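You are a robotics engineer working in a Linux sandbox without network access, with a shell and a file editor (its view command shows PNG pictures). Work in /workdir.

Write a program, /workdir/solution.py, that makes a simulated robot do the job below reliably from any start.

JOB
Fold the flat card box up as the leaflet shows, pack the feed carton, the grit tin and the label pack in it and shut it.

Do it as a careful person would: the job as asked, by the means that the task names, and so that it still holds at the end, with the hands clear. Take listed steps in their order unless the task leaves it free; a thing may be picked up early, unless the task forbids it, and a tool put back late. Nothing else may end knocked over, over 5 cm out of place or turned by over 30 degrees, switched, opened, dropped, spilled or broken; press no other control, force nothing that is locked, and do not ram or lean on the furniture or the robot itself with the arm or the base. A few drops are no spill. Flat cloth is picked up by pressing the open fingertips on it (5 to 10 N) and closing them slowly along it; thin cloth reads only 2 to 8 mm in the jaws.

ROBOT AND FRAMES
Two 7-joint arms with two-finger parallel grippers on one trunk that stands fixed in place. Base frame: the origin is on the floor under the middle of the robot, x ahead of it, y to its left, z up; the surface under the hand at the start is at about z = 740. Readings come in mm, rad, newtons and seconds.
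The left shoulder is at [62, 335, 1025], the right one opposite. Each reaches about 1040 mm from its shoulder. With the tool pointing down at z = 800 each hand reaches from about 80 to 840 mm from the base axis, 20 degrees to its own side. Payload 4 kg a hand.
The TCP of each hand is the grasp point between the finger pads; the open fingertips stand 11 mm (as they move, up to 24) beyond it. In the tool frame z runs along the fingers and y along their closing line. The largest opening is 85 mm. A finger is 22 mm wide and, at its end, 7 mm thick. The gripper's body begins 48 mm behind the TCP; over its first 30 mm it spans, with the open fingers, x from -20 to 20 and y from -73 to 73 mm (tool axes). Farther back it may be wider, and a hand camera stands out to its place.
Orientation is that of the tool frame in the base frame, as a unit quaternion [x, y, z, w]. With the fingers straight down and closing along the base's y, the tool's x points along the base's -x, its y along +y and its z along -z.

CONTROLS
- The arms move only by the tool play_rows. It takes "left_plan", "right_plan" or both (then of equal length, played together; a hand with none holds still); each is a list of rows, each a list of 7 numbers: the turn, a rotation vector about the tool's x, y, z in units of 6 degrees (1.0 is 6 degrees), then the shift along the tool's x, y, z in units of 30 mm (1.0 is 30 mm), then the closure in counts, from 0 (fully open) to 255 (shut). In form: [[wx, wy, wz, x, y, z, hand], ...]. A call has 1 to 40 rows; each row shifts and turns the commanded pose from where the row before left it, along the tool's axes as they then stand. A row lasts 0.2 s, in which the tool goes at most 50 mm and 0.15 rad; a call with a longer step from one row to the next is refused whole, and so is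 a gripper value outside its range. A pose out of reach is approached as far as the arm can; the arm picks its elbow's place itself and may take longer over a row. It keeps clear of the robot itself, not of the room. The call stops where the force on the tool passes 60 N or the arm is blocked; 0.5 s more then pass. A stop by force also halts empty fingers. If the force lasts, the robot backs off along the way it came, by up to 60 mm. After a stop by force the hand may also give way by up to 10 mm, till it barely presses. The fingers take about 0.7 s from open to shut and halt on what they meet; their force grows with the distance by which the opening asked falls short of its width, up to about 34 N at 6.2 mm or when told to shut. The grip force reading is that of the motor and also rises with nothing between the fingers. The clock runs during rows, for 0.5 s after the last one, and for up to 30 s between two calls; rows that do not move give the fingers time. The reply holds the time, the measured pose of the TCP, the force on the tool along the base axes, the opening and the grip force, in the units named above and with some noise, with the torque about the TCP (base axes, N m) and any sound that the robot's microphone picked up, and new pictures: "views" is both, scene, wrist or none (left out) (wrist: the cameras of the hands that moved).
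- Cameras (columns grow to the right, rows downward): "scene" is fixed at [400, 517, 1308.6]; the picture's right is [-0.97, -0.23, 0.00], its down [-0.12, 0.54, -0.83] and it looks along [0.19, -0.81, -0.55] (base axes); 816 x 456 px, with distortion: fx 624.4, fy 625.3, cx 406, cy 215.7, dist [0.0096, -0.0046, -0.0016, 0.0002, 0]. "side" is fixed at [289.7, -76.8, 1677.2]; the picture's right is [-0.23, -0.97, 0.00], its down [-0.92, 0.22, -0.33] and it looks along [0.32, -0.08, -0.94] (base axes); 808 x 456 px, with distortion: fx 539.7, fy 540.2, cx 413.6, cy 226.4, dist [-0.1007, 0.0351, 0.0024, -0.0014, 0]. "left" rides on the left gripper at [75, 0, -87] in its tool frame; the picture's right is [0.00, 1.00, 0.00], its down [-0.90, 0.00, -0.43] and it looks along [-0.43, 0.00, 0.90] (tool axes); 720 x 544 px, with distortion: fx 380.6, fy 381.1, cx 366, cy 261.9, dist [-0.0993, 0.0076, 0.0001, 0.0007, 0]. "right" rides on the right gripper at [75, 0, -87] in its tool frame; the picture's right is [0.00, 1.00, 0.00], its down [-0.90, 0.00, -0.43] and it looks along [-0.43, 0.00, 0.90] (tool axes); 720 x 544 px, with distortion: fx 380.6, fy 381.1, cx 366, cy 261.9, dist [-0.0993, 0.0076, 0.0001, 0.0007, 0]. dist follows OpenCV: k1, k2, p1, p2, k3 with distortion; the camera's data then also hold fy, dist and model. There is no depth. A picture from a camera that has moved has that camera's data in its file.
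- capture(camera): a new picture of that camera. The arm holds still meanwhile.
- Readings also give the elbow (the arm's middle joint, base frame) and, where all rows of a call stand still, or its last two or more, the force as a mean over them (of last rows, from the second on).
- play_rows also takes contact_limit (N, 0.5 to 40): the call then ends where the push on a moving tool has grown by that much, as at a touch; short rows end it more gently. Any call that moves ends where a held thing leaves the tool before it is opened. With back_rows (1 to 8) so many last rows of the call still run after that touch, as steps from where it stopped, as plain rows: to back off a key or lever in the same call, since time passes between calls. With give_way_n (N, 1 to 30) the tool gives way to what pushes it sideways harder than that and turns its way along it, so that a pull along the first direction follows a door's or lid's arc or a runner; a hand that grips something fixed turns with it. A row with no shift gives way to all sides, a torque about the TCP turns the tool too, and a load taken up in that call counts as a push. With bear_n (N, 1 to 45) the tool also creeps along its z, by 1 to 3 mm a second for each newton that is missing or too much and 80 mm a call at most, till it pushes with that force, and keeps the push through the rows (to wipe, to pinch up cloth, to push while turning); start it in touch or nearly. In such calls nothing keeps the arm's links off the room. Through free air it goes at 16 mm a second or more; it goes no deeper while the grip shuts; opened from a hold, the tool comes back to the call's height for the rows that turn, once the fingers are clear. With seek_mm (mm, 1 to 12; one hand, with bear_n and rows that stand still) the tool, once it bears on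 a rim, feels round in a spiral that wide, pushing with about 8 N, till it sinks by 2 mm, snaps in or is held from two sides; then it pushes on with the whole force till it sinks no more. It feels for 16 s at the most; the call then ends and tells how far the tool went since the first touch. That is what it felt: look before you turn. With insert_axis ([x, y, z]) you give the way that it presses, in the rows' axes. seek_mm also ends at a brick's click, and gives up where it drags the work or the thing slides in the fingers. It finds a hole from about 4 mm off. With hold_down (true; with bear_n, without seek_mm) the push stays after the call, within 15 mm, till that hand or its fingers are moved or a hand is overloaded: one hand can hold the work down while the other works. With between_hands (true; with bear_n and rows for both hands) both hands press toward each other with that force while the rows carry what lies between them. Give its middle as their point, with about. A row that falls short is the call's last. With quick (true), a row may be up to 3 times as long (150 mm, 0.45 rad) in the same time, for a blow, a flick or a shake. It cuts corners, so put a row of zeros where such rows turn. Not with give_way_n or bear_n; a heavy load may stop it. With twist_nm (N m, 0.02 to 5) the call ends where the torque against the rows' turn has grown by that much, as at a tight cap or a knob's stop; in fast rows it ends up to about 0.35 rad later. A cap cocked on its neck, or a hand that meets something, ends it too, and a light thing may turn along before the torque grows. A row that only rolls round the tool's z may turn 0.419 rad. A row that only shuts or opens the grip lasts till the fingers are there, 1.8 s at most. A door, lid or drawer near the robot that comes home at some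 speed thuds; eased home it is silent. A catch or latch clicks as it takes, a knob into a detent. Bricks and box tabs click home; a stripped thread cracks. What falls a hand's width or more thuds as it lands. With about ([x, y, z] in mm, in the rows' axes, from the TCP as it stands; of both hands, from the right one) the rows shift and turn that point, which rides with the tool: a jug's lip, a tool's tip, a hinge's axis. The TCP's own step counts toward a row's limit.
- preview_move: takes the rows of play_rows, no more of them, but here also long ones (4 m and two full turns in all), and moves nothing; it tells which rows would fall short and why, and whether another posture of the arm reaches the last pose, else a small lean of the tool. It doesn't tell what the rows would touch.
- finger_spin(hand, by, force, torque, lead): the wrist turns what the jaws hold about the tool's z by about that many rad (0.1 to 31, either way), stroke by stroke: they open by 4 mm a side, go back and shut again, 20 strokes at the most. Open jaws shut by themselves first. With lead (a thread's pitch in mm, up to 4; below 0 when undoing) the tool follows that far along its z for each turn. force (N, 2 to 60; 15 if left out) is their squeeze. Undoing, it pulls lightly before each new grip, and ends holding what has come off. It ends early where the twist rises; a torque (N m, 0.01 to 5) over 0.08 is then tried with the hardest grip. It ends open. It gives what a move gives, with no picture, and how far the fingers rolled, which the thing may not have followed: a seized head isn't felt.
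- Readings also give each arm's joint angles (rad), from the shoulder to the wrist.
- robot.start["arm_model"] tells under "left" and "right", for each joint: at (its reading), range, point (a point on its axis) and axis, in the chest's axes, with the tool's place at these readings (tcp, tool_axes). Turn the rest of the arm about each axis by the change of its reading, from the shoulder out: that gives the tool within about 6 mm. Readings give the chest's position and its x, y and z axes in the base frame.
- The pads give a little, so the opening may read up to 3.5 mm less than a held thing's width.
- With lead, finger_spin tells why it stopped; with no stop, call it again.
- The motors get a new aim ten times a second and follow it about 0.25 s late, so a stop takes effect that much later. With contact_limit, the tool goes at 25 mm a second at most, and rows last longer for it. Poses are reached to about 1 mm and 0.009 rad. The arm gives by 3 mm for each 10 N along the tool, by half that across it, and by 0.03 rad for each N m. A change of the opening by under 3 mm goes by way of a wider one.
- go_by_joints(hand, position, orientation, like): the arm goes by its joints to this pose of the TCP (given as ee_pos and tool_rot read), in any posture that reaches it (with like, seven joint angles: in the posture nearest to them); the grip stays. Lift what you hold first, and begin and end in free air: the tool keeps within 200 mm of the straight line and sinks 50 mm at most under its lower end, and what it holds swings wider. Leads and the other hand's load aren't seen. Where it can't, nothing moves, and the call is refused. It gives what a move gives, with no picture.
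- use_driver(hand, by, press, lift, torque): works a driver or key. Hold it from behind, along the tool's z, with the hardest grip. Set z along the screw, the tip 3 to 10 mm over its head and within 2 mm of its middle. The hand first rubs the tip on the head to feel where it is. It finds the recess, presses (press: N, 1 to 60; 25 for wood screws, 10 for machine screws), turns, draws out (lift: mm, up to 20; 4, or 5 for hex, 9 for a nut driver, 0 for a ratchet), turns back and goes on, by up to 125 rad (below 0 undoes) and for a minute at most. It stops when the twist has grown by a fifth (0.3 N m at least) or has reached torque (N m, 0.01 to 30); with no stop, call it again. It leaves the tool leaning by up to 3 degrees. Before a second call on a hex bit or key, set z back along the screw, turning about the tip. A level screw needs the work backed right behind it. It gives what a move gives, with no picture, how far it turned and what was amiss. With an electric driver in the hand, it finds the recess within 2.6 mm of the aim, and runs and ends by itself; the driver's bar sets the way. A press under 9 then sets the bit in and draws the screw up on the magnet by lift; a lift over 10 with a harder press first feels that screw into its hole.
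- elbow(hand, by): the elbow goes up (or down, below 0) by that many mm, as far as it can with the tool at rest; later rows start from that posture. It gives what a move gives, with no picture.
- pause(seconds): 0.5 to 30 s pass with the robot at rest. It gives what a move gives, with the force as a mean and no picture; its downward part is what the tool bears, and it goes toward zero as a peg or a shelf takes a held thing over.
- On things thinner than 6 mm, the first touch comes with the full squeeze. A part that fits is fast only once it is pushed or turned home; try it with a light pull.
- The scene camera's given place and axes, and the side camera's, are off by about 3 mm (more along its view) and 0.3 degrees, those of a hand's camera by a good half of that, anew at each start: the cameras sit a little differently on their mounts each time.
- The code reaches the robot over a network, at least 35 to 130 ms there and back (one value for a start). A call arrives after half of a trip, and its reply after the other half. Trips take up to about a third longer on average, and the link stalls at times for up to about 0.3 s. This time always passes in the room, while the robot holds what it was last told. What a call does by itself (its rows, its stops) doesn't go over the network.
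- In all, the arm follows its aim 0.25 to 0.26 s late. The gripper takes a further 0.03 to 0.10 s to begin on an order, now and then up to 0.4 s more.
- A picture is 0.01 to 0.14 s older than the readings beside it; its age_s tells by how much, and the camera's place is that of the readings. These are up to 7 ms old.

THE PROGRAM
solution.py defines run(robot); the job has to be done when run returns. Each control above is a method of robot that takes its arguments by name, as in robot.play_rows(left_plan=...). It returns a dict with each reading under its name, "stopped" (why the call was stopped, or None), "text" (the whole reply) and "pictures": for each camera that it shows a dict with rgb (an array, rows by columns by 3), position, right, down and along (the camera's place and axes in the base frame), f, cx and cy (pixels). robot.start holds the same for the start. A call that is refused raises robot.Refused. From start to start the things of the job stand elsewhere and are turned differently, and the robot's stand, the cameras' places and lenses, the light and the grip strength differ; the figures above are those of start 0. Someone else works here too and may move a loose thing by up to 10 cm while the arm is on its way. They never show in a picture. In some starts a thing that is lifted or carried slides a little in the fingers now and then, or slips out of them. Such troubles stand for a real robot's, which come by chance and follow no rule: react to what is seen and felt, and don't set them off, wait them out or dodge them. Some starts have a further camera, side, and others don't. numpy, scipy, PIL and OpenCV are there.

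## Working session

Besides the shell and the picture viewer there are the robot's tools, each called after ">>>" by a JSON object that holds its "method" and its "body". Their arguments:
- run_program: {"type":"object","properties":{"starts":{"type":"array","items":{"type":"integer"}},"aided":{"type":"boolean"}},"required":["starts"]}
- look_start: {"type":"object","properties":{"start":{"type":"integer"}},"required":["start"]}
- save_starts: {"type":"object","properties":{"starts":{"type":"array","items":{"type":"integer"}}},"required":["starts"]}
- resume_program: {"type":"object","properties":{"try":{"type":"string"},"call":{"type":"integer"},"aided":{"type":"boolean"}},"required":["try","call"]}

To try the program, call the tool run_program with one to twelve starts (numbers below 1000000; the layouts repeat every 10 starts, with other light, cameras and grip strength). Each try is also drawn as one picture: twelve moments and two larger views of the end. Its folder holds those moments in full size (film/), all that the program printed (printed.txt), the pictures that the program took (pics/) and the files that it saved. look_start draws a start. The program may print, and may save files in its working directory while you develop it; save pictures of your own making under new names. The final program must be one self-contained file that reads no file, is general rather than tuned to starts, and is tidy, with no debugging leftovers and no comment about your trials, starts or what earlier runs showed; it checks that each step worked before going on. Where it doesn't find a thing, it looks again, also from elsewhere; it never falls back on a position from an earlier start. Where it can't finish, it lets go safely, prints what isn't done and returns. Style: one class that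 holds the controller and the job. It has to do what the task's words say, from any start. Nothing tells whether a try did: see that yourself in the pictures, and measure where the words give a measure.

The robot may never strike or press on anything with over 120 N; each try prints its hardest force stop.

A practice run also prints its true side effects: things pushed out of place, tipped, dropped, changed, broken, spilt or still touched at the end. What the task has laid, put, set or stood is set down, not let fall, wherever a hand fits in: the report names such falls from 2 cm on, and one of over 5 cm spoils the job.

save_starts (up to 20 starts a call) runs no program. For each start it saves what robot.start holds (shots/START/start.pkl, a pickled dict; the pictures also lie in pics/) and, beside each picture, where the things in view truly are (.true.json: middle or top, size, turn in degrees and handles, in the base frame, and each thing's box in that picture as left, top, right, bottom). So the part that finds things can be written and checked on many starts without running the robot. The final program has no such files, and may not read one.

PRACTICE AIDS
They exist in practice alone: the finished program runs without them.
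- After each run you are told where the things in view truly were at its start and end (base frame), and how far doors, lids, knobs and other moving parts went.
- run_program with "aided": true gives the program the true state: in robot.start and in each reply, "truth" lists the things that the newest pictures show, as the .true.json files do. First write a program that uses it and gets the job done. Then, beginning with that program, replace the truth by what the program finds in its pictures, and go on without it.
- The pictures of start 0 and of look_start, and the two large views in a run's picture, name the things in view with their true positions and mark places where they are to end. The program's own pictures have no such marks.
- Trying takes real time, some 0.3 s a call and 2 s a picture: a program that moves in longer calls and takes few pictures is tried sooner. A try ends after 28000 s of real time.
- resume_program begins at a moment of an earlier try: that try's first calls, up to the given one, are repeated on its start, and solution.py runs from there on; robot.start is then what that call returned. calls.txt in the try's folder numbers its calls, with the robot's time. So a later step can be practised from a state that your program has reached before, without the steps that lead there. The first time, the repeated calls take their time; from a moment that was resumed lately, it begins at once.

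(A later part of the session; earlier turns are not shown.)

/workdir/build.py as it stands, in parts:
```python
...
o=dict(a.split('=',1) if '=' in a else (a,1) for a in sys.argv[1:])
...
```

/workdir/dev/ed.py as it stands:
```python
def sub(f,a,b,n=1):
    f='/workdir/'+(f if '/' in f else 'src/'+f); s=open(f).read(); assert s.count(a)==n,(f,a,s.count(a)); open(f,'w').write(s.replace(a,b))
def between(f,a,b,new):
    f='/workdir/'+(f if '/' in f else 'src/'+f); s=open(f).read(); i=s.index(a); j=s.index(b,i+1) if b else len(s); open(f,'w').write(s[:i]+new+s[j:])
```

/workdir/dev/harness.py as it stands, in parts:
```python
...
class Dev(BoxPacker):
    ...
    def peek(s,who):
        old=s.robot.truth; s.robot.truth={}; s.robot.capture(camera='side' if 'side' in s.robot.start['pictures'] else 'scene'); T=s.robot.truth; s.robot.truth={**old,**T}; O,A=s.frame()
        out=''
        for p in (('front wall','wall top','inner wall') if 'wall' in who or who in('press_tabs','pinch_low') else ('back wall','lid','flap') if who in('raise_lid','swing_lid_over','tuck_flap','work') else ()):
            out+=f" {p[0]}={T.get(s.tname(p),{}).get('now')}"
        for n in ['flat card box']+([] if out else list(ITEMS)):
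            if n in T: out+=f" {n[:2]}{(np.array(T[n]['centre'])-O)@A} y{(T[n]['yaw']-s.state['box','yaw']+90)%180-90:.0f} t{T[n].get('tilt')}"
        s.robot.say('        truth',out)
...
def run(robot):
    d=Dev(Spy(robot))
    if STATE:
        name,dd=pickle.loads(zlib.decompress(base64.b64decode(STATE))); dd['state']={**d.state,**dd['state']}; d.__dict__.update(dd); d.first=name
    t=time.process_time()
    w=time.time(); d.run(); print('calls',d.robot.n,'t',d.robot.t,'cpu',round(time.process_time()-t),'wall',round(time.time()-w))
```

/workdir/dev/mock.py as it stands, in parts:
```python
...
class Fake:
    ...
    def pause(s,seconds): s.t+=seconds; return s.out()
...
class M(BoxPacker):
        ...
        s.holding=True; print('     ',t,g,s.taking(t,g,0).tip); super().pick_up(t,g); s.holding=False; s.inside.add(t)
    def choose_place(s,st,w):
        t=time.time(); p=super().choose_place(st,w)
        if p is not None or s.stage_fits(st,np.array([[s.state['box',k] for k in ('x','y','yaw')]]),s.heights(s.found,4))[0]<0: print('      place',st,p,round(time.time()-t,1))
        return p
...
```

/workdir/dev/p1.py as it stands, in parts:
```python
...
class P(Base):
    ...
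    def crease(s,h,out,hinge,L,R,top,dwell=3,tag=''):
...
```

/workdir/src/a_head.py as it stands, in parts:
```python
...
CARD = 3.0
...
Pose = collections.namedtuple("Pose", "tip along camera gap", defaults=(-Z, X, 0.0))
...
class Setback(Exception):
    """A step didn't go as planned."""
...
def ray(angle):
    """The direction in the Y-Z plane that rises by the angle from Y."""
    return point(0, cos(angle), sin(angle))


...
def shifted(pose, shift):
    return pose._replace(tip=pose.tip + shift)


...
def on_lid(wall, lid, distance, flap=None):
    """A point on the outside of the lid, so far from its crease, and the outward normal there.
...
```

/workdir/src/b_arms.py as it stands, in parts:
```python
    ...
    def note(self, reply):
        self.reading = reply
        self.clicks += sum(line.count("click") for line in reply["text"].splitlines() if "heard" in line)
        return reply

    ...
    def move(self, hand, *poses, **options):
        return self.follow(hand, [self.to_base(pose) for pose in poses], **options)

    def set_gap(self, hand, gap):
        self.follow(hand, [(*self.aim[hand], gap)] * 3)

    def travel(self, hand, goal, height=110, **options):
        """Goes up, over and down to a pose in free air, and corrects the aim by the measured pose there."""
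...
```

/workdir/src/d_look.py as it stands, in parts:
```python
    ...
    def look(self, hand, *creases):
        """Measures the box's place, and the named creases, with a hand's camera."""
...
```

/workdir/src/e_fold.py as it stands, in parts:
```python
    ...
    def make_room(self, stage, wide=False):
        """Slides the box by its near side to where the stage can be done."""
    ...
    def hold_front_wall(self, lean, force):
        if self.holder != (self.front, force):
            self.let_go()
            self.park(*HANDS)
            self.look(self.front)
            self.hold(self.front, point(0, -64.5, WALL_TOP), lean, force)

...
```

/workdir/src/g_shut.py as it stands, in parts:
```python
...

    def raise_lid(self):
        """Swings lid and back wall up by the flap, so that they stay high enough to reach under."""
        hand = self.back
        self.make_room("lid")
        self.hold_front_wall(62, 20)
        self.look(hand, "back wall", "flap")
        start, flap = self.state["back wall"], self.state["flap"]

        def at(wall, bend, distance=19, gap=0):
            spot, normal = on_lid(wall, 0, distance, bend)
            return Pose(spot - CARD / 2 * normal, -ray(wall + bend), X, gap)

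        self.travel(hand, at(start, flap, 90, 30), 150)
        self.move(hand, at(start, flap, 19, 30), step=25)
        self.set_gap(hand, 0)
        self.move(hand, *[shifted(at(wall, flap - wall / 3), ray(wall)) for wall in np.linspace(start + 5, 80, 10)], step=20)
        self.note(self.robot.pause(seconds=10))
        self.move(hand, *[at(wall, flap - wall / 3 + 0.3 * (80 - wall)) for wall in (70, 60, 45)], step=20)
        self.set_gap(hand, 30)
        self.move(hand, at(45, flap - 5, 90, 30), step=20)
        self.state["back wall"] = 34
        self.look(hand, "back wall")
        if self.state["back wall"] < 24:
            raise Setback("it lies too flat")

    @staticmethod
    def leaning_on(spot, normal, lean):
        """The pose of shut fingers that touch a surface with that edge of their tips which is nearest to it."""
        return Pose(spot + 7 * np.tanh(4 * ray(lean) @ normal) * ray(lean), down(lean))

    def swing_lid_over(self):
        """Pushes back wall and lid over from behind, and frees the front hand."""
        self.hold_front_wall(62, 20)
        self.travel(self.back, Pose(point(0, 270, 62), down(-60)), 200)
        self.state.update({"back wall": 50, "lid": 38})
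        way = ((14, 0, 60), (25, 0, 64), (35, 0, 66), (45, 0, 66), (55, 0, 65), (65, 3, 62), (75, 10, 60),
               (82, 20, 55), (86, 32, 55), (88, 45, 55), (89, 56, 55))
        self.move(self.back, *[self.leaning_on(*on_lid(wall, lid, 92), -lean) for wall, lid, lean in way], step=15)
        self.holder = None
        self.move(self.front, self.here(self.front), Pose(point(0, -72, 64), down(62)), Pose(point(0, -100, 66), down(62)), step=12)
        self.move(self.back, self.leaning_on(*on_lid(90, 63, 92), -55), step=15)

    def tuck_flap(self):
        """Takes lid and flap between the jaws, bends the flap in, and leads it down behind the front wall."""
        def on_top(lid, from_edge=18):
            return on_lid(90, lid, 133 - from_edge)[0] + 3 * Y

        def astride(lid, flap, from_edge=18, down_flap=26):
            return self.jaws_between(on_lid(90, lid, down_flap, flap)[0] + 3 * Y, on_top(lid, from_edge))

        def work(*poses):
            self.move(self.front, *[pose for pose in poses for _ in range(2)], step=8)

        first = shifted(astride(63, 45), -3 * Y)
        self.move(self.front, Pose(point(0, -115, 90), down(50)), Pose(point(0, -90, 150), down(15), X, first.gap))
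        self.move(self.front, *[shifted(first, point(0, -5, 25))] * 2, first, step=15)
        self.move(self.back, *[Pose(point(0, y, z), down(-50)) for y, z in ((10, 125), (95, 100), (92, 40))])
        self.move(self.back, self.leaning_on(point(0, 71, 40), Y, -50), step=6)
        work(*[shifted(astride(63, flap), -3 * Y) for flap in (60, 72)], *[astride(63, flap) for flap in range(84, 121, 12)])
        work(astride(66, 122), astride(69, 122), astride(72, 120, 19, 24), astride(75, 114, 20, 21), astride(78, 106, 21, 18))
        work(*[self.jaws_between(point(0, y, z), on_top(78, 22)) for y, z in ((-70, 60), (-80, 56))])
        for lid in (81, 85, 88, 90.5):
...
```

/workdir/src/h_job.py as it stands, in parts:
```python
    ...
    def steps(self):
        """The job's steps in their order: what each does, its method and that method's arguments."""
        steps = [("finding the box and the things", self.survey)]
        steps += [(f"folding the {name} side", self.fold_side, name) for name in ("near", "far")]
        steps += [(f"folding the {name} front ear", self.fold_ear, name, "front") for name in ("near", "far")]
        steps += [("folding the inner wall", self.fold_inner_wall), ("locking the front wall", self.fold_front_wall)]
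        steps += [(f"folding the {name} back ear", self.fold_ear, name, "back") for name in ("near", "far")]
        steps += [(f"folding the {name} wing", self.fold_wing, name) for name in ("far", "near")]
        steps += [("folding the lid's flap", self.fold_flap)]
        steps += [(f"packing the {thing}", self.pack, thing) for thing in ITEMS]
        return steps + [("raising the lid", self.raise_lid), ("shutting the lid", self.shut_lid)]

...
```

View /workdir/runs/061_start97/film.png

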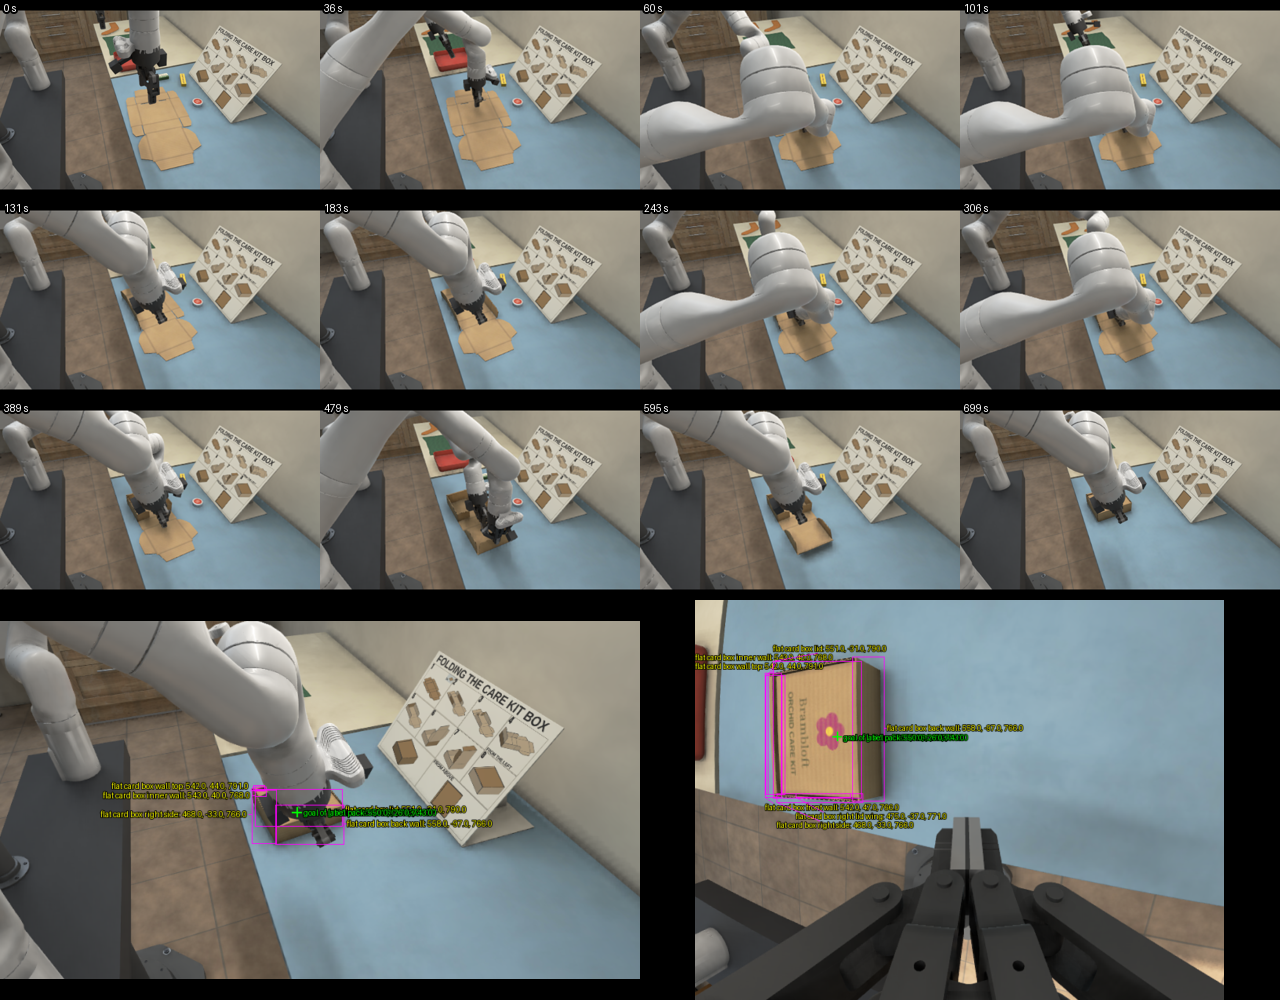

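```bash
cd /workdir && ls; ls pics | head -50; ls dev; cat notes* 2>/dev/null | head -40
```

```text
build.py
dev
keep
pics
runs
shots
solution.py
src
start0
tab.py
leaf.png
m.png
rect013.png
rect017.png
s.png
sides.png
audit.py
base.py
col.py
drops.py
e1.py
e10.py
e11.py
e12.py
e13.py
e14.py
e15.py
e16.py
e17.py
e18.py
e19.py
e2.py
e20.py
e21.py
e22.py
e23.py
e24.py
e25.py
e26.py
e27.py
e28.py
e29.py
e3.py
e30.py
e31.py
e32.py
e33.py
e34.py
e35.py
e36.py
e37.py
e4.py
e5.py
e6.py
e7.py
e8.py
e9.py
ed.py
harness.py
labels.py
locs.py
mock.py
mont.py
p1.py
p2.py
p3.py
qs.py
sheet.py
t_drop.py
t_m.py
top.py
top2.py
tv.py
vis.py
x_drop.py
```

View /workdir/pics/leaf.png

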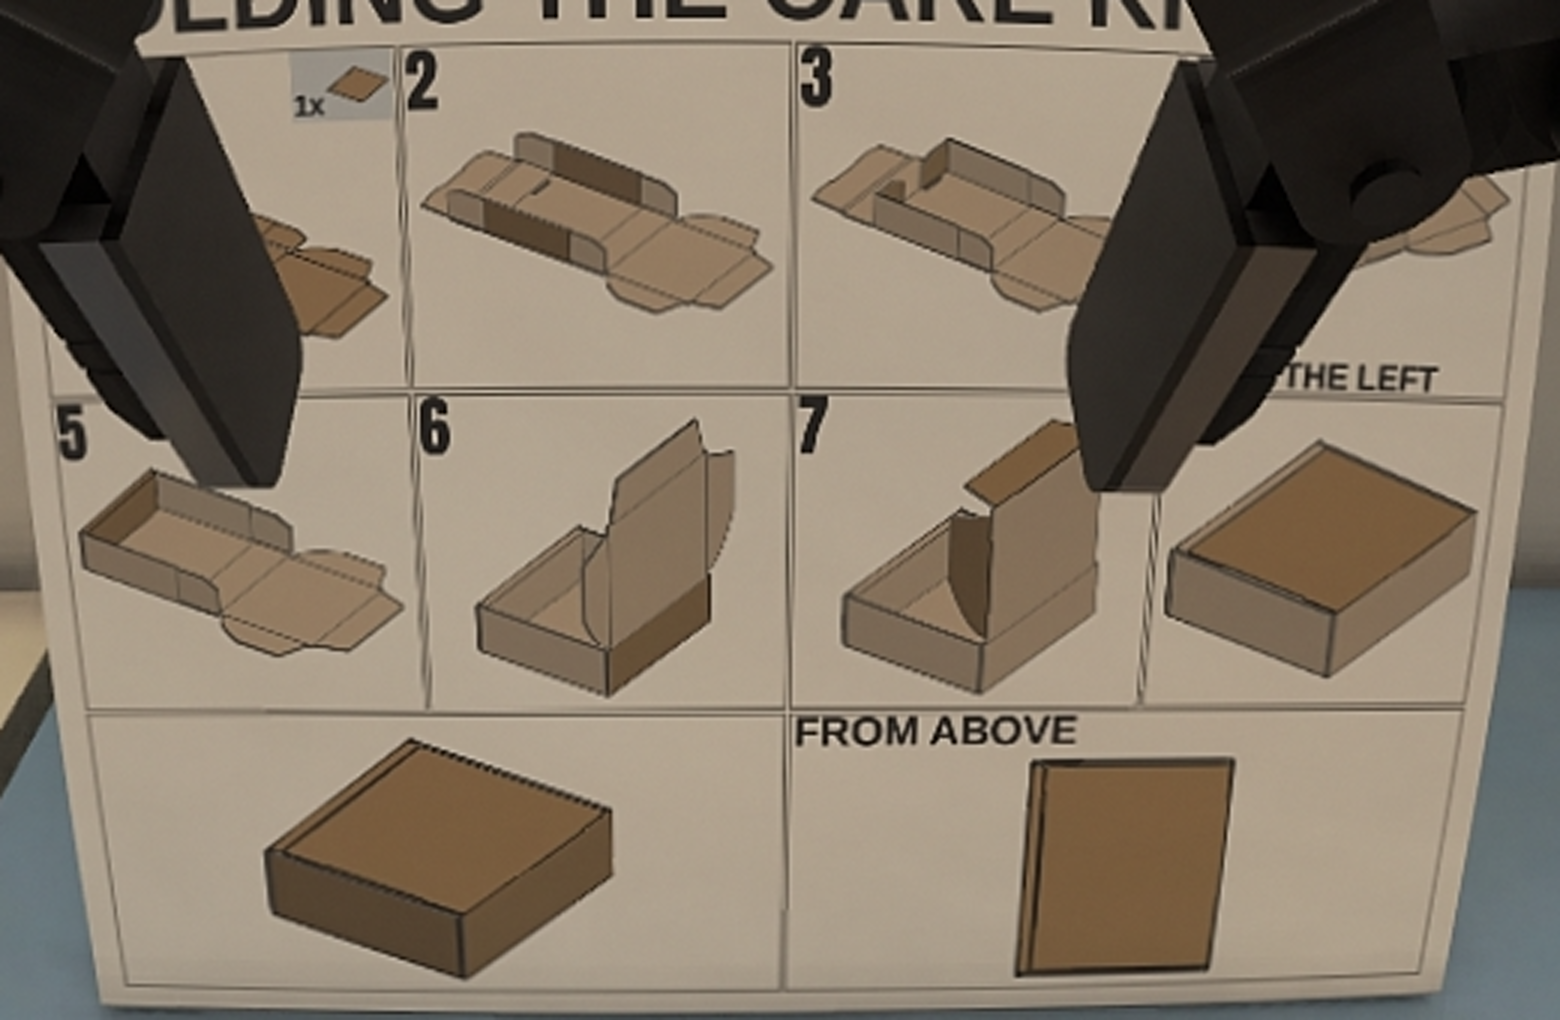

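```bash
cd /workdir && cat build.py; grep -n "=====" runs/061_start95/log.txt | tail -8; awk '/===== raising/,/===== shutting/' runs/061_start95/log.txt | cut -c1-220; for d in runs/061_*; do awk '/===== shutting/,0' $d/log.txt | grep -m1 look | grep -o "bw=[0-9]*\|fl=[0-9]*" | tr '\n' ' '; done
```

```text
import sys,glob
# build.py [final] [state=path] [until=name] [extra=file]
o=dict(a.split('=',1) if '=' in a else (a,1) for a in sys.argv[1:])
s=''.join(open(f).read() for f in sorted(glob.glob('/workdir/src/*.py')))
if 'final' not in o:
    s+=open('/workdir/dev/harness.py').read()+f"\nSTATE={open(o['state']).read() if 'state' in o else ''!r}\nUNTIL={o.get('until','')!r}\n"
    if 'extra' in o: s+=open(o['extra']).read()
open('/workdir/solution.py','w').write(s); compile(s,'solution.py','exec'); print(len(s.split('\n')),'lines')
175:148 ===== folding the far wing 357s
201:172 ===== folding the near wing 403s
219:188 ===== folding the lid's flap 436s
237:203 ===== packing the feed carton 466s
262:223 ===== packing the grit tin 506s
285:241 ===== packing the label pack 538s
305:256 ===== raising the lid 562s
323:272 ===== shutting the lid 598s
256 ===== raising the lid 562s
256 place lid None
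257 look r () True q0.98 [519.9 -68.  360.4]  fw=90 wt=85 iw=95 fl=58 ns=90 nfe=90 nbe=93 nw=93 fs=90 ffe=90 fbe=93 fw=93
258   travel r tip[ -0.8 -63.6  72.4] d[-0.9  0.9 -0.8] F[-0.2  0.1 -0.1] g0.0
259   hold r tip[ -0.3 -64.4  57.2] d[-0.4  0.1  1. ] F[-1.  -1.   2.8] g0.0
260   bear r tip[ -0.5 -66.1  56.5] d[ 0.3  2.3 12.9] F[ 0.7  0.8 24.7] g0.0
261   bear r tip[ -0.3 -64.8  56.8] d[-0.   2.2  9.5] F[ 0.9  1.1 20.8] g0.0
262 look l ('back wall', 'flap') True q1.00 [519.9 -69.9 360.4]  fw=90 wt=85 iw=95 fl=57 ns=90 nfe=90 nbe=93 nw=93 fs=90 ffe=90 fbe=93 fw=92
263   travel l tip[ -0.9 301.9  76.9] d[-1.  -0.4 -0.3] F[-0.5  0.1  0.1] g30.1 oF[-0.2  1.2 19.8]
264   raise_lid l tip[ -1.7 264.5  17.1] d[-1.8  0.7 -0.4] F[ 0.4 -0.3 -0.1] g30.1 oF[ 1.1  0.4 19.6]
265   raise_lid l tip[ -1.4 264.3  17.1] d[-1.5  0.7  0. ] F[ 0.8 -1.2  0.2] g2.5 oF[ 1.1  1.  20.4]
266   raise_lid l tip[ -1.   96.9 200.4] d[-0.9  0.2  0.9] F[1.9 0.5 1. ] g3.4 oF[-0.6  0.5 20.3]
268   raise_lid l tip[ -0.4 197.3 149.4] d[-0.6 -0.4  0.4] F[-1.6  0.5 -0.3] g3.2 oF[-0.6  0.2 17.8]
269   raise_lid l tip[ -0.7 197.6 149.8] d[-0.7  0.   0.3] F[ 0.9  0.3 -0.4] g29.9 oF[ 0.7  0.6 17.4]
270   raise_lid l tip[ -0.7 188.9 220.9] d[-0.7 -0.1  1.4] F[ 0.2 -0.1 -0.6] g29.9 oF[-0.  -0.4 17.6]
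271   travel l tip[-68.7 250.1 194.2] d[-0.7  0.1 -0.8] F[ 0.1  1.1 -0.8] g0.4 oF[-0.9 -0.1 17.7]
272 look l ('back wall',) True q1.00 [520.4 -70.3 360.2]  fw=90 wt=85 iw=95 bw=34 fl=55 ns=90 nfe=90 nbe=93 nw=93 fs=90 ffe=90 fbe=93 fw=93
272 end [520.4 -70.3 360.2]  fw=90 wt=85 iw=95 bw=34 fl=55 ns=90 nfe=90 nbe=93 nw=93 fs=90 ffe=90 fbe=93 fw=93
272 ===== shutting the lid 598s
bw=88 fl=90 bw=89 fl=90 bw=88 fl=90 bw=88 fl=90 bw=88 fl=90 bw=89 fl=90 bw=89 fl=90 bw=88 fl=90 bw=88 fl=90 bw=88 fl=90 
```

```bash
cd /workdir && python3 - <<'E'
exec(open('dev/ed.py').read())
open('src/e_fold.py','a').write('''
    @staticmethod
    def round_flap(wall, flap, distance=19, gap=0):
        """The pose of jaws that come over the flap's free edge, with their tips so far from its crease."""
        spot, normal = on_lid(wall, 0, distance, flap)
        return Pose(spot - CARD / 2 * normal, -ray(wall + flap), X, gap)

    def lift_by_flap(self, top):
        """Swings lid and back wall up by the flap, which is unbent meanwhile. Gives the angle that it had."""
        hand = self.back
        self.make_room("lid")
        self.hold_front_wall(62, 20)
        self.look(hand, "back wall", "flap")
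        start, flap = self.state["back wall"], self.state["flap"]
        self.travel(hand, self.round_flap(start, flap, 90, 30), 150)
        self.move(hand, self.round_flap(start, flap, 19, 30), step=25)
        self.set_gap(hand, 0)
        self.move(hand, *[shifted(self.round_flap(wall, flap - wall / 3), ray(wall)) for wall in np.linspace(start + 5, top, 10)], step=20)
        if self.reading[hand + "_finger_gap"] < 1.2:
            raise Setback("the jaws haven't got the flap")
        return flap

    def release_flap(self, wall, flap):
        self.set_gap(self.back, 30)
        self.move(self.back, self.round_flap(wall, flap, 90, 30), step=20)

    def fold_back_wall(self):
        """Stands the back wall up against its ears. Nothing holds it there yet, so the lid is laid open for packing."""
        flap = self.lift_by_flap(90)
        self.move(self.back, *[self.round_flap(wall, flap - 30 + 0.7 * (90 - wall)) for wall in range(80, -1, -10)], step=20)
        self.note(self.robot.pause(seconds=10))
        self.move(self.back, *[self.round_flap(3, bend) for bend in (80, 70, flap)], step=20)
        self.release_flap(3, flap)
        self.state["back wall"] = 6
        self.look(self.back, "back wall", "flap")
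''')
between('g_shut.py','''    def raise_lid(self):''','''    @staticmethod
    def leaning_on''','''    def raise_lid(self):
        """Holds lid and back wall up for a while, so that they stay high enough to reach under."""
        flap = self.lift_by_flap(80)
        self.note(self.robot.pause(seconds=10))
        self.move(self.back, *[self.round_flap(wall, flap - wall / 3 + 0.3 * (80 - wall)) for wall in (70, 60, 45)], step=20)
        self.release_flap(45, flap - 5)
        self.state["back wall"] = 34
        self.look(self.back, "back wall")
        if self.state["back wall"] < 24:
            raise Setback("it lies too flat")

''')
sub('h_job.py','''self.fold_flap)]''','''self.fold_flap), ("folding the back wall", self.fold_back_wall)]''')
open('dev/x_bw.py','w').write('''
PEEK=('lift_by_flap','fold_back_wall','release_flap','raise_lid')
''')
sub('dev/harness.py',"""if who in('raise_lid',""","""if who in('raise_lid','lift_by_flap','fold_back_wall','release_flap',""")
sub('dev/harness.py',"""d.__dict__.update(dd); d.first=name
    t=""","""d.__dict__.update(dd); d.first=FIRST or name
    t=""")
sub('build.py','''UNTIL={o.get('until','')!r}\\n''','''UNTIL={o.get('until','')!r}\\nFIRST={o.get('first','')!r}\\n''') if False else None
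s=open('build.py').read().replace("UNTIL={o.get('until','')!r}\\n","UNTIL={o.get('until','')!r}\\nFIRST={o.get('first','')!r}\\n"); open('build.py','w').write(s)
E
ls runs/061_start95/pics | grep -c side; ls runs/061_start9*/pics/000_side.png; python3 build.py state=runs/061_start95/state_0203.txt first="folding the back wall" extra=dev/x_bw.py
```

```text
2
runs/061_start90/pics/000_side.png
runs/061_start91/pics/000_side.png
runs/061_start92/pics/000_side.png
runs/061_start93/pics/000_side.png
runs/061_start94/pics/000_side.png
runs/061_start95/pics/000_side.png
runs/061_start96/pics/000_side.png
runs/061_start97/pics/000_side.png
runs/061_start98/pics/000_side.png
runs/061_start99/pics/000_side.png
1549 lines
```

>>> {"method": "resume_program", "body": {"try": "061_start95", "call": 203, "aided": true}}

```text
start 95: the program ran to its end; ended at 592 s after 71 calls; force stops 1, the hardest at 66 N; side effects: none; picture: runs/062_start95/film.png
truly, at the start (base frame, mm): flat card box middle [512.0, -74.0, 741.0], turned -18.0 degrees; feed carton middle [727.0, 192.0, 749.0], turned 67.0 degrees; flat card box inside top [513.0, -72.0, 743.0], turned -18.0 degrees; grit tin middle [739.0, 83.0, 749.0], turned -93.0 degrees; label pack middle [630.0, -259.0, 749.0], turned -81.0 degrees; flat card box left lid wing middle [482.0, 137.0, 741.0], turned to 0.0 degrees (shut 90.0, open 0.0); flat card box left back ear middle [442.0, 51.0, 741.0], turned to 0.0 degrees (shut 90.0, open 0.0); flat card box wall top middle [473.0, -191.0, 741.0], turned to -0.0 degrees (shut 90.0, open 0.0); flat card box front wall middle [482.0, -165.0, 741.0], turned to -0.0 degrees (shut 90.0, open 0.0); flat card box inner wall middle [464.0, -218.0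, 741.0], turned to 0.0 degrees (shut 90.0, open 0.0); flat card box left front ear middle [381.0, -133.0, 741.0], turned to -0.0 degrees (shut 90.0, open 0.0); flat card box lid middle [571.0, 104.0, 741.0], turned to -0.0 degrees (shut 90.0, open 0.0); flat card box back wall middle [543.0, 18.0, 741.0], turned to -0.0 degrees (shut 90.0, open 0.0); flat card box left side middle [412.0, -40.0, 741.0], turned to -0.0 degrees (shut 90.0, open 0.0); flat card box lid flap middle [599.0, 186.0, 741.0], turned to 0.0 degrees (shut 90.0, open 0.0); flat card box right front ear middle [582.0, -200.0, 741.0], turned to -0.0 degrees (shut 90.0, open 0.0)
truly, at the end (base frame, mm): flat card box middle [522.0, -76.0, 742.0], turned 1.0 degrees; feed carton middle [727.0, 192.0, 749.0], turned 67.0 degrees; flat card box inside top [522.0, -75.0, 743.0], turned 1.0 degrees; grit tin middle [739.0, 83.0, 749.0], turned -93.0 degrees; label pack middle [630.0, -259.0, 749.0], turned -81.0 degrees; flat card box inner wall middle [524.0, -156.0, 795.0], turned to 74.3 degrees (shut 90.0, open 0.0); flat card box wall top middle [524.0, -179.0, 783.0], turned to 35.2 degrees (shut 90.0, open 0.0); flat card box left front ear middle [469.0, -149.0, 768.0], turned to 83.7 degrees (shut 90.0, open 0.0); flat card box front wall middle [524.0, -163.0, 761.0], turned to 51.5 degrees (shut 90.0, open 0.0); flat card box lid flap middle [517.0, 197.0, 742.0], turned to 0.1 degrees (shut 90.0, open 0.0); flat card box left lid wing middle [423.0, 112.0, 742.0], turned to 0.3 degrees (shut 90.0, open 0.0); flat card box lid middle [519.0, 111.0, 741.0], turned to 0.0 degrees (shut 90.0, open 0.0); flat card box right front ear middle [579.0, -147.0, 769.0], turned to 82.2 degrees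 (shut 90.0, open 0.0); flat card box left side middle [439.0, -78.0, 766.0], turned to 85.4 degrees (shut 90.0, open 0.0); flat card box left back ear middle [465.0, -11.0, 768.0], turned to 93.2 degrees (shut 90.0, open 0.0); flat card box back wall middle [520.0, 20.0, 742.0], turned to -0.0 degrees (shut 90.0, open 0.0)
truly, parts that move: flat card box left lid wing turns from 90 (shut) to 0 (open) degrees: 0 at the start, 0 to 0.3 on the way, 0.3 at the end; flat card box left back ear turns from 90 (shut) to 0 (open) degrees: 0 at the start, -19 to 172 on the way, 93.2 at the end; flat card box wall top turns from 90 (shut) to 0 (open) degrees: -0 at the start, -0 to 71.7 on the way, 35.2 at the end; flat card box front wall turns from 90 (shut) to 0 (open) degrees: -0 at the start, -0.1 to 90.5 on the way, 51.5 at the end; flat card box inner wall turns from 90 (shut) to 0 (open) degrees: 0 at the start, 0 to 142.7 on the way, 74.3 at the end; flat card box left front ear turns from 90 (shut) to 0 (open) degrees: -0 at the start, -19 to 149.7 on the way, 83.7 at the end; flat card box lid turns from 90 (shut) to 0 (open) degrees: -0 at the start, -0.2 to 0.1 on the way, 0 at the end; flat card box back wall turns from 90 (shut) to 0 (open) degrees: -0 at the start, -0.8 to 0.5 on the way, -0 at the end
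Setback in folding the back wall: the box can't be made out
  at call 7
Setback in folding the back wall: the box can't be made out
  at call 22
Setback in folding the back wall: the box can't be made out
  at call 37
Setback in folding the back wall: the box can't be made out
  at call 52
Setback in folding the back wall: the box can't be made out
  at call 67
Not done: folding the back wall; packing the feed carton; packing the grit tin; packing the label pack; raising the lid; shutting the lid
calls 71 t 592.2 cpu 26 wall 199
```

```bash
cd /workdir && python3 build.py extra=dev/x_bw.py && python3 dev/mock.py 0 2>&1 | tail -12 | cut -c1-150
```

```text
1549 lines
      place back ears [ 440. -182.  348.] 0.1
   folding the near back ear {'right': [267.0, 518.0]}
   folding the far back ear {'left': [375.0, 742.0]}
   folding the far wing {'right': [268.0, 449.0]}
Setback in folding the back wall: the jaws haven't got the flap
Setback in folding the back wall: the jaws haven't got the flap
Setback in folding the back wall: the jaws haven't got the flap
Setback in folding the back wall: the jaws haven't got the flap
Setback in folding the back wall: the jaws haven't got the flap
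   folding the back wall {'right': [268.0, 470.0], 'left': [367.0, 755.0]}
Not done: folding the back wall; packing the feed carton; packing the grit tin; packing the label pack; raising the lid; shutting the lid
   calls 214 t 552
```

```bash
cd /workdir && python3 - <<'E'
exec(open('dev/ed.py').read())
sub('dev/mock.py','''    def choose_place(''','''    def lift_by_flap(s,t):
        s.holding=True; r=super().lift_by_flap(t); s.holding=False; return r
    def choose_place(''')
E
(python3 dev/mock.py 0 1 2 3 4 > /tmp/m1.txt 2>&1 & python3 dev/mock.py 5 6 7 8 9 > /tmp/m2.txt 2>&1; wait); cat /tmp/m1.txt /tmp/m2.txt | grep -E "layout|place|back wall|lid|Setback|Not" | cut -c1-140
```

```text
layout 0
      place far side [ 510. -280.  384.] 0.3
      place back ears [ 440. -182.  348.] 0.1
   folding the back wall {'right': [268.0, 470.0], 'left': [375.0, 737.0]}
   raising the lid {'right': [268.0, 369.0]}
   shutting the lid {'right': [268.0, 419.0]}
layout 1
      place wings [520. -42.   0.] 0.4
layout 2
      place far side [550. -56. 198.] 0.2
layout 3
      place far side [ 530. -154.  192.] 0.4
   folding the back wall {'left': [382.0, 733.0]}
layout 4
      place far side [530. -84.   0.] 0.5
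   folding the back wall {'left': [366.0, 726.0]}
layout 5
      place front wall [520. -70. 360.] 0.3
layout 6
      place far side [530.  56. 192.] 0.4
layout 7
      place far side [550. -28. 186.] 0.4
layout 8
layout 9
      place front wall [530. -28. 168.] 0.3
```

>>> {"method": "run_program", "body": {"starts": [90,95], "aided": true}}

```text
start 90: the program ran to its end; ended at 735 s after 360 calls; force stops 0; side effects: none; picture: runs/063_start90/film.png
truly, at the start (base frame, mm): flat card box middle [523.0, -253.0, 741.0], turned -3.0 degrees; feed carton middle [643.0, 53.0, 749.0], turned 148.0 degrees; flat card box inside top [523.0, -251.0, 743.0], turned -3.0 degrees; grit tin middle [704.0, -104.0, 749.0], turned -10.0 degrees; label pack middle [714.0, -265.0, 749.0], turned -71.0 degrees; flat card box inner wall middle [516.0, -404.0, 741.0], turned to 0.0 degrees (shut 90.0, open 0.0); flat card box wall top middle [517.0, -377.0, 741.0], turned to -0.0 degrees (shut 90.0, open 0.0); flat card box front wall middle [518.0, -349.0, 741.0], turned to -0.0 degrees (shut 90.0, open 0.0); flat card box right front ear middle [624.0, -355.0, 741.0], turned to -0.0 degrees (shut 90.0, open 0.0); flat card box left front ear middle [412.0, -345.0, 741.0], turned to -0.0 degrees (shut 90.0, open 0.0); flat card box left lid wing middle [437.0, -58.0, 741.0], turned to 0.0 degrees (shut 90.0, open 0.0); flat card box lid flap middle [536.0, 20.0, 741.0], turned to 0.0 degrees (shut 90.0, open 0.0); flat card box right side middle [629.0, -258.0, 741.0], turned to -0.0 degrees (shut 90.0, open 0.0); flat card box left side middle [417.0, -248.0, 741.0], turned to -0.0 degrees (shut 90.0, open 0.0); flat card box lid middle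 [532.0, -66.0, 741.0], turned to -0.0 degrees (shut 90.0, open 0.0); flat card box left back ear middle [422.0, -152.0, 741.0], turned to 0.0 degrees (shut 90.0, open 0.0)
truly, at the end (base frame, mm): flat card box middle [440.0, -159.0, 741.0], turned -12.0 degrees; feed carton middle [408.0, -181.0, 752.0], turned 168.0 degrees; flat card box inside top [440.0, -157.0, 743.0], turned -12.0 degrees; grit tin middle [479.0, -187.0, 752.0], turned -3.0 degrees; label pack middle [448.0, -128.0, 752.0], turned -12.0 degrees; flat card box wall top middle [426.0, -226.0, 791.0], turned to 78.0 degrees (shut 90.0, open 0.0); flat card box left front ear middle [375.0, -215.0, 766.0], turned to 89.6 degrees (shut 90.0, open 0.0); flat card box front wall middle [425.0, -229.0, 766.0], turned to 89.6 degrees (shut 90.0, open 0.0); flat card box inner wall middle [427.0, -222.0, 768.0], turned to 101.0 degrees (shut 90.0, open 0.0); flat card box lid flap middle [428.0, -218.0, 770.0], turned to 86.8 degrees (shut 90.0, open 0.0); flat card box right front ear middle [477.0, -236.0, 766.0], turned to 89.6 degrees (shut 90.0, open 0.0); flat card box left lid wing middle [366.0, -139.0, 772.0], turned to 91.6 degrees (shut 90.0, open 0.0); flat card box lid middle [441.0, -152.0, 790.0], turned to 92.9 degrees (shut 90.0, open 0.0); flat card box left side middle [360.0, -142.0, 766.0], turned to 89.4 degrees (shut 90.0, open 0.0); flat card box left back ear middle [401.0, -80.0, 766.0], turned to 89.4 degrees (shut 90.0, open 0.0); flat card box back wall middle [455.0, -88.0, 766.0], turned to 87.4 degrees (shut 90.0, open 0.0)
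truly, parts that move: flat card box inner wall turns from 90 (shut) to 0 (open) degrees: 0 at the start, 0 to 143 on the way, 101 at the end; flat card box wall top turns from 90 (shut) to 0 (open) degrees: -0 at the start, -0 to 80 on the way, 78 at the end; flat card box front wall turns from 90 (shut) to 0 (open) degrees: -0 at the start, -0.1 to 90.6 on the way, 89.6 at the end; flat card box right front ear turns from 90 (shut) to 0 (open) degrees: -0 at the start, -12.2 to 149.5 on the way, 89.6 at the end; flat card box left front ear turns from 90 (shut) to 0 (open) degrees: -0 at the start, -17.4 to 149.7 on the way, 89.6 at the end; flat card box left lid wing turns from 90 (shut) to 0 (open) degrees: 0 at the start, 0 to 160.2 on the way, 91.6 at the end; flat card box lid flap turns from 90 (shut) to 0 (open) degrees: 0 at the start, -0.1 to 119.4 on the way, 86.8 at the end; flat card box right side turns from 90 (shut) to 0 (open) degrees: -0 at the start, -0 to 140.4 on the way, 89.3 at the end
The box is folded, packed and shut.
calls 360 t 734.8 cpu 34 wall 1309

start 95: the program ran to its end; ended at 694 s after 326 calls; force stops 0; side effects: none; picture: runs/063_start95/film.png
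truly, at the start (base frame, mm): flat card box middle [512.0, -74.0, 741.0], turned -18.0 degrees; feed carton middle [727.0, 192.0, 749.0], turned 67.0 degrees; flat card box inside top [513.0, -72.0, 743.0], turned -18.0 degrees; grit tin middle [739.0, 83.0, 749.0], turned -93.0 degrees; label pack middle [630.0, -259.0, 749.0], turned -81.0 degrees; flat card box left lid wing middle [482.0, 137.0, 741.0], turned to 0.0 degrees (shut 90.0, open 0.0); flat card box left back ear middle [442.0, 51.0, 741.0], turned to 0.0 degrees (shut 90.0, open 0.0); flat card box wall top middle [473.0, -191.0, 741.0], turned to -0.0 degrees (shut 90.0, open 0.0); flat card box front wall middle [482.0, -165.0, 741.0], turned to -0.0 degrees (shut 90.0, open 0.0); flat card box inner wall middle [464.0, -218.0, 741.0], turned to 0.0 degrees (shut 90.0, open 0.0); flat card box left front ear middle [381.0, -133.0, 741.0], turned to -0.0 degrees (shut 90.0, open 0.0); flat card box lid middle [571.0, 104.0, 741.0], turned to -0.0 degrees (shut 90.0, open 0.0); flat card box back wall middle [543.0, 18.0, 741.0], turned to -0.0 degrees (shut 90.0, open 0.0); flat card box left side middle [412.0, -40.0, 741.0], turned to -0.0 degrees (shut 90.0, open 0.0); flat card box lid flap middle [599.0, 186.0, 741.0], turned to 0.0 degrees (shut 90.0, open 0.0); flat card box right front ear middle [582.0, -200.0, 741.0], turned to -0.0 degrees (shut 90.0, open 0.0)
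truly, at the end (base frame, mm): flat card box middle [517.0, -73.0, 741.0], turned 1.0 degrees; feed carton middle [490.0, -103.0, 752.0], turned 1.0 degrees; flat card box inside top [517.0, -72.0, 743.0], turned 1.0 degrees; grit tin middle [560.0, -93.0, 752.0], turned -94.0 degrees; label pack middle [517.0, -46.0, 752.0], turned 1.0 degrees; flat card box wall top middle [518.0, -142.0, 791.0], turned to 79.9 degrees (shut 90.0, open 0.0); flat card box left front ear middle [466.0, -143.0, 766.0], turned to 89.6 degrees (shut 90.0, open 0.0); flat card box front wall middle [519.0, -145.0, 766.0], turned to 89.5 degrees (shut 90.0, open 0.0); flat card box lid flap middle [518.0, -134.0, 770.0], turned to 87.1 degrees (shut 90.0, open 0.0); flat card box inner wall middle [518.0, -138.0, 768.0], turned to 99.2 degrees (shut 90.0, open 0.0); flat card box right front ear middle [571.0, -141.0, 766.0], turned to 89.6 degrees (shut 90.0, open 0.0); flat card box left lid wing middle [441.0, -71.0, 772.0], turned to 91.9 degrees (shut 90.0, open 0.0); flat card box lid middle [517.0, -66.0, 790.0], turned to 92.5 degrees (shut 90.0, open 0.0); flat card box left side middle [435.0, -75.0, 766.0], turned to 89.2 degrees (shut 90.0, open 0.0); flat card box left back ear middle [461.0, -6.0, 766.0], turned to 89.6 degrees (shut 90.0, open 0.0); flat card box back wall middle [516.0, -1.0, 766.0], turned to 87.4 degrees (shut 90.0, open 0.0)
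truly, parts that move: flat card box left lid wing turns from 90 (shut) to 0 (open) degrees: 0 at the start, 0 to 160.7 on the way, 91.9 at the end; flat card box left back ear turns from 90 (shut) to 0 (open) degrees: 0 at the start, -19.5 to 172 on the way, 89.6 at the end; flat card box wall top turns from 90 (shut) to 0 (open) degrees: -0 at the start, -0 to 81.3 on the way, 79.9 at the end; flat card box front wall turns from 90 (shut) to 0 (open) degrees: -0 at the start, -0.2 to 90.5 on the way, 89.5 at the end; flat card box inner wall turns from 90 (shut) to 0 (open) degrees: 0 at the start, 0 to 143.3 on the way, 99.2 at the end; flat card box left front ear turns from 90 (shut) to 0 (open) degrees: -0 at the start, -19.6 to 149.5 on the way, 89.6 at the end; flat card box lid turns from 90 (shut) to 0 (open) degrees: -0 at the start, -0.3 to 92.5 on the way, 92.5 at the end; flat card box back wall turns from 90 (shut) to 0 (open) degrees: -0 at the start, -1 to 90.6 on the way, 87.4 at the end
The box is folded, packed and shut.
calls 326 t 693.7 cpu 30 wall 1246
```

```bash
cd /workdir && for s in 90 95; do awk '/===== folding the back wall/,/===== packing/' runs/063_start$s/log.txt | grep -v " hold \| bear " | sed 's/fw=90.*iw=95[^ ]*//; s/ns=90.*//' | cut -c1-170;  awk '/===== raising/,/===== shutting/' runs/063_start$s/log.txt | grep "look\|truth" | sed 's/fw=90.*iw=95[^ ]*//; s/ns=90.*//' | cut -c1-170; done
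```

```text
221 ===== folding the back wall 490s
221 place lid [ 440. -154.  348.]
222   let_go r tip[  1.3 159.7  24.1] d[ 0.7 -0.1  0.8] F[-1.3 -0.4 -0.2] g0.0
223   travel r tip[ -67.9 -169.7  196.9] d[0.  0.3 1.9] F[-0.2 -0.9  0.7] g0.0
224 look r () True q0.98 [ 550.2 -154.7  384.1]  err -0.6 0.6 yaw 0.1  fl=58/57 
225   slide_box l tip[ -7.6 287.  194.6] d[ 0.6 -0.7 -0.4] F[ 0.3 -0.1 -0.8] g0.0
226   travel r tip[-82.    0.   67.6] d[0.  0.2 0.6] F[-0.1 -0.7 -0.1] g34.0
227   slide_box r tip[-81.9   0.4  26.1] d[ 0.1  0.3 -0.9] F[ 0.4 -0.8  0.1] g34.0
228   slide_box r tip[-81.6   0.4  25.7] d[ 0.3  0.4 -0.5] F[0.9 0.3 1.4] g2.7
229   slide_box r tip[-166.2   94.    26.7] d[ 0.4  0.1 -0.3] F[-0.4  0.5 -0.1] g2.7
230   slide_box r tip[-81.9   0.4  27.4] d[ 0.5  0.3 -0.4] F[-0.1 -0.  -0.4] g34.0
231   travel r tip[ -68.5 -169.8  194.7] d[-0.6  0.2 -0.3] F[-0.3  0.3  0. ] g0.0
232 look r () True q0.98 [ 440.3 -154.   348.2]  err 0.3 0.1 yaw 0.2  fl=58/57 
232 place lid None
233 look r () True q0.98 [ 440.3 -153.9  348.2]  err 0.3 0.2 yaw 0.2  fl=58/57 
234   travel r tip[  0.8 -64.2  72.8] d[ 0.8  0.3 -0.5] F[ 0.4 -0.8 -0.5] g0.0
244 look l ('back wall', 'flap') True q1.00 [ 440.4 -153.6  348.2]  err 0.3 0.5 yaw 0.2  fl=58/57 
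245   travel l tip[ -0.  301.6  78.3] d[0.  0.1 0.6] F[0.3 0.3 0.4] g30.3 oF[-1.3 -1.2 14. ]
246   lift_by_flap l tip[ -0.2 262.4  18.1] d[-0.2 -1.3  0.5] F[ 0.6 -0.8  0.1] g30.3 oF[-0.9  0.1 14.1]
247         truth  b=None l=0.0 f=56.8 fl[-0.3 -0.5  0.9] y-0 t0
248   lift_by_flap l tip[  1.1 262.6  17.3] d[ 1.  -0.8  0.1] F[-0.2  2.5  0.4] g2.8 oF[-1.1 -0.7 14.9]
249         truth  b=None l=0.1 f=57.6 fl[-0.3 -0.5  0.9] y-0 t0
250   lift_by_flap l tip[  0.6  62.7 202.1] d[0.7 0.1 0.8] F[ 0.9  0.8 -0.2] g3.2 oF[-1.  -0.5 13.9]
251         truth  b=None l=9.8 f=25.1 fl[0.5 0.7 2.9] y-0 t1
252   fold_back_wall l tip[  1.3 253.5  21. ] d[1.1 0.2 0.5] F[0.8 3.1 0.9] g2.8 oF[-0.6 -0.2 14.8]
253         truth  f=89.6 w=78.0 i=101.0 fl[0.5 0.7 0.9] y-0 t0
255   fold_back_wall l tip[  0.6 262.2  28.5] d[ 0.5 -0.2  0.9] F[ 1.7 -0.  -0.6] g2.8 oF[-0.8 -1.5 13.9]
256         truth  f=90.0 w=78.0 i=101.0 fl[-0.3 -0.5  0.9] y-0 t0
257   release_flap l tip[  0.6 262.7  28.9] d[ 0.5 -0.   0.9] F[0.1 0.3 0.9] g29.9 oF[-0.2 -1.1 14.2]
258         truth  b=None l=-2.1 f=56.5 fl[-0.3 -0.5  0.9] y-0 t0
259   release_flap l tip[  0.4 297.2  90.8] d[0.2 0.1 1.2] F[0.2 0.6 0.2] g29.9 oF[-0.8 -0.7 14.9]
260         truth  b=None l=-2.1 f=56.5 fl[-0.3 -0.5  0.9] y-0 t0
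261   travel l tip[-68.  251.  196.9] d[0.  1.1 1.9] F[-0.5  0.8  0.6] g0.1 oF[-0.2 -0.2 14.1]
262 look l ('back wall', 'flap') True q1.00 [ 440.7 -153.3  348.3]  err 0.6 0.9 yaw 0.3  bw=3/5 fl=58/56 
262 end [ 440.7 -153.3  348.3]  err 0.6 0.9 yaw 0.3  bw=3/5 fl=58/56 
262 ===== packing the feed carton 559s
318 look r () True q0.98 [ 440.5 -153.5  348.2]  err -0.6 0.4 yaw 0.2  bw=3/6 fl=59/56 
324 look l ('back wall', 'flap') True q0.97 [ 440.7 -153.7  348.4]  err -0.3 0.2 yaw 0.4  bw=3/6 fl=59/56 
327         truth  b=None l=-2.1 f=56.5 fl[-0.7 -0.4  0.9] y-0 t0
329         truth  b=None l=-2.0 f=58.1 fl[-0.7 -0.4  0.9] y-0 t0
331         truth  b=None l=7.4 f=30.2 fl[0.1 0.8 3.9] y-0 t2
334         truth  b=None l=2.6 f=53.4 fl[0.1 0.8 2.9] y-0 t1
336         truth  b=None l=1.4 f=54.2 fl[0.1 0.8 1.9] y-0 t0
338         truth  b=None l=None f=54.2 fl[0.1 0.8 0.9] y-0 t0
340 look l ('back wall',) True q0.99 [ 441.2 -153.3  348. ]  err 0.3 -0.3 yaw -0.0  bw=29/6 fl=59/54 
205 ===== folding the back wall 471s
205 place lid None
206   let_go r tip[  0.8 159.8  23.1] d[ 0.3 -0.8  0. ] F[-0.3  0.4 -0.2] g0.1
207   travel r tip[ -69.4 -169.2  195.9] d[-1.4  0.8  0.9] F[ 0.2  0.1 -0.5] g0.1
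208 look r () True q0.98 [517.1 -67.3 361.4]  err -0.8 1.7 yaw 0.4  fl=59/57 
209   travel r tip[ -0.9 -64.7  72.9] d[-0.9 -0.2 -0.3] F[-0.  -0.9 -0.1] g0.1
212 look l ('back wall', 'flap') True q0.98 [517.  -70.2 361.5]  err -1.0 -1.2 yaw 0.5  fl=54/57 
213   travel l tip[ -1.7 302.8  86.7] d[-1.7  0.1  0.6] F[ 0.   0.2 -0.6] g29.6 oF[ 3.   0.8 22.4]
214   lift_by_flap l tip[ -0.4 264.8  27.3] d[-0.4  1.2  0.4] F[-1.1  0.8  0.6] g29.6 oF[ 1.8  0.4 22. ]
215         truth  b=None l=-0.1 f=57.2 fl[1.  1.2 2.9] y-1 t1
216   lift_by_flap l tip[  0.8 267.5  27.5] d[0.8 4.1 1. ] F[0.6 4.3 0.4] g3.1 oF[ 2.3 -0.1 23. ]
217         truth  b=None l=0.0 f=57.1 fl[1.  1.2 2.9] y-1 t2
218   lift_by_flap l tip[ -0.1  65.2 202.2] d[0.1 1.3 0.3] F[2.5 1.3 1.6] g3.1 oF[ 1.5  1.8 22.7]
219         truth  b=None l=26.0 f=18.3 fl[0.  1.2 1.9] y-1 t0
220   fold_back_wall l tip[  0.9 255.4  25.2] d[0.7 0.7 4.8] F[-1.4  4.6  8.1] g2.6 oF[ 1.4  0.5 21.5]
221         truth  f=89.5 w=79.9 i=99.1 fl[0.  1.2 1.9] y-1 t0
223   fold_back_wall l tip[  0.4 266.   28.4] d[0.3 2.1 1.6] F[-0.3  7.3  0.6] g3.4 oF[ 0.6 -0.6 21.7]
224         truth  f=89.7 w=79.9 i=99.1 fl[-0.   0.2  0.9] y-1 t0
225   release_flap l tip[  0.2 266.6  30. ] d[0.1 2.5 2.8] F[ 0.2 -0.2  0.1] g29.9 oF[ 1.2  0.1 21.8]
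226         truth  b=None l=4.2 f=53.0 fl[-0.   0.2  0.9] y-1 t0
227   release_flap l tip[  0.6 302.6  87.3] d[ 0.6 -0.2  1.2] F[-0.2  0.3  0.4] g29.9 oF[ 1.  -1.  21.6]
228         truth  b=None l=4.2 f=53.0 fl[-0.   0.2  0.9] y-1 t0
229   travel l tip[-66.6 250.3 195. ] d[ 1.3  0.4 -0. ] F[0.7 0.6 0.8] g0.0 oF[ 1.   0.1 21.7]
230 look l ('back wall', 'flap') True q1.00 [516.3 -70.8 361.4]  err -0.7 -0.7 yaw 0.4  bw=6/3 l=0/4 fl=55/53 
230 end [516.3 -70.8 361.4]  err -0.7 -0.7 yaw 0.4  bw=6/3 l=0/4 fl=55/53 
230 ===== packing the feed carton 516s
284 look r () True q0.98 [516.4 -69.1 361.4]  err -0.6 0.9 yaw 0.4  bw=6/3 l=0/4 fl=57/53 
290 look l ('back wall', 'flap') True q1.00 [516.3 -70.6 361.4]  err -0.7 -0.6 yaw 0.4  bw=6/3 l=0/4 fl=57/53 
293         truth  b=None l=4.4 f=52.9 fl[0.7 0.6 0.9] y-0 t0
295         truth  b=None l=4.6 f=54.3 fl[0.7 0.6 0.9] y-0 t0
297         truth  b=None l=19.5 f=24.5 fl[1.7 1.5 2.9] y-0 t2
300         truth  b=None l=12.1 f=48.2 fl[1.7 1.5 1.9] y-0 t0
302         truth  b=None l=9.7 f=48.4 fl[1.7 1.5 1.9] y-0 t0
304         truth  b=None l=8.2 f=48.4 fl[1.7 1.5 1.9] y-0 t0
306 look l ('back wall',) True q0.95 [517.  -70.2 361.2]  err -1.0 -0.2 yaw 0.2  bw=33/3 l=0/8 fl=56/48 
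```

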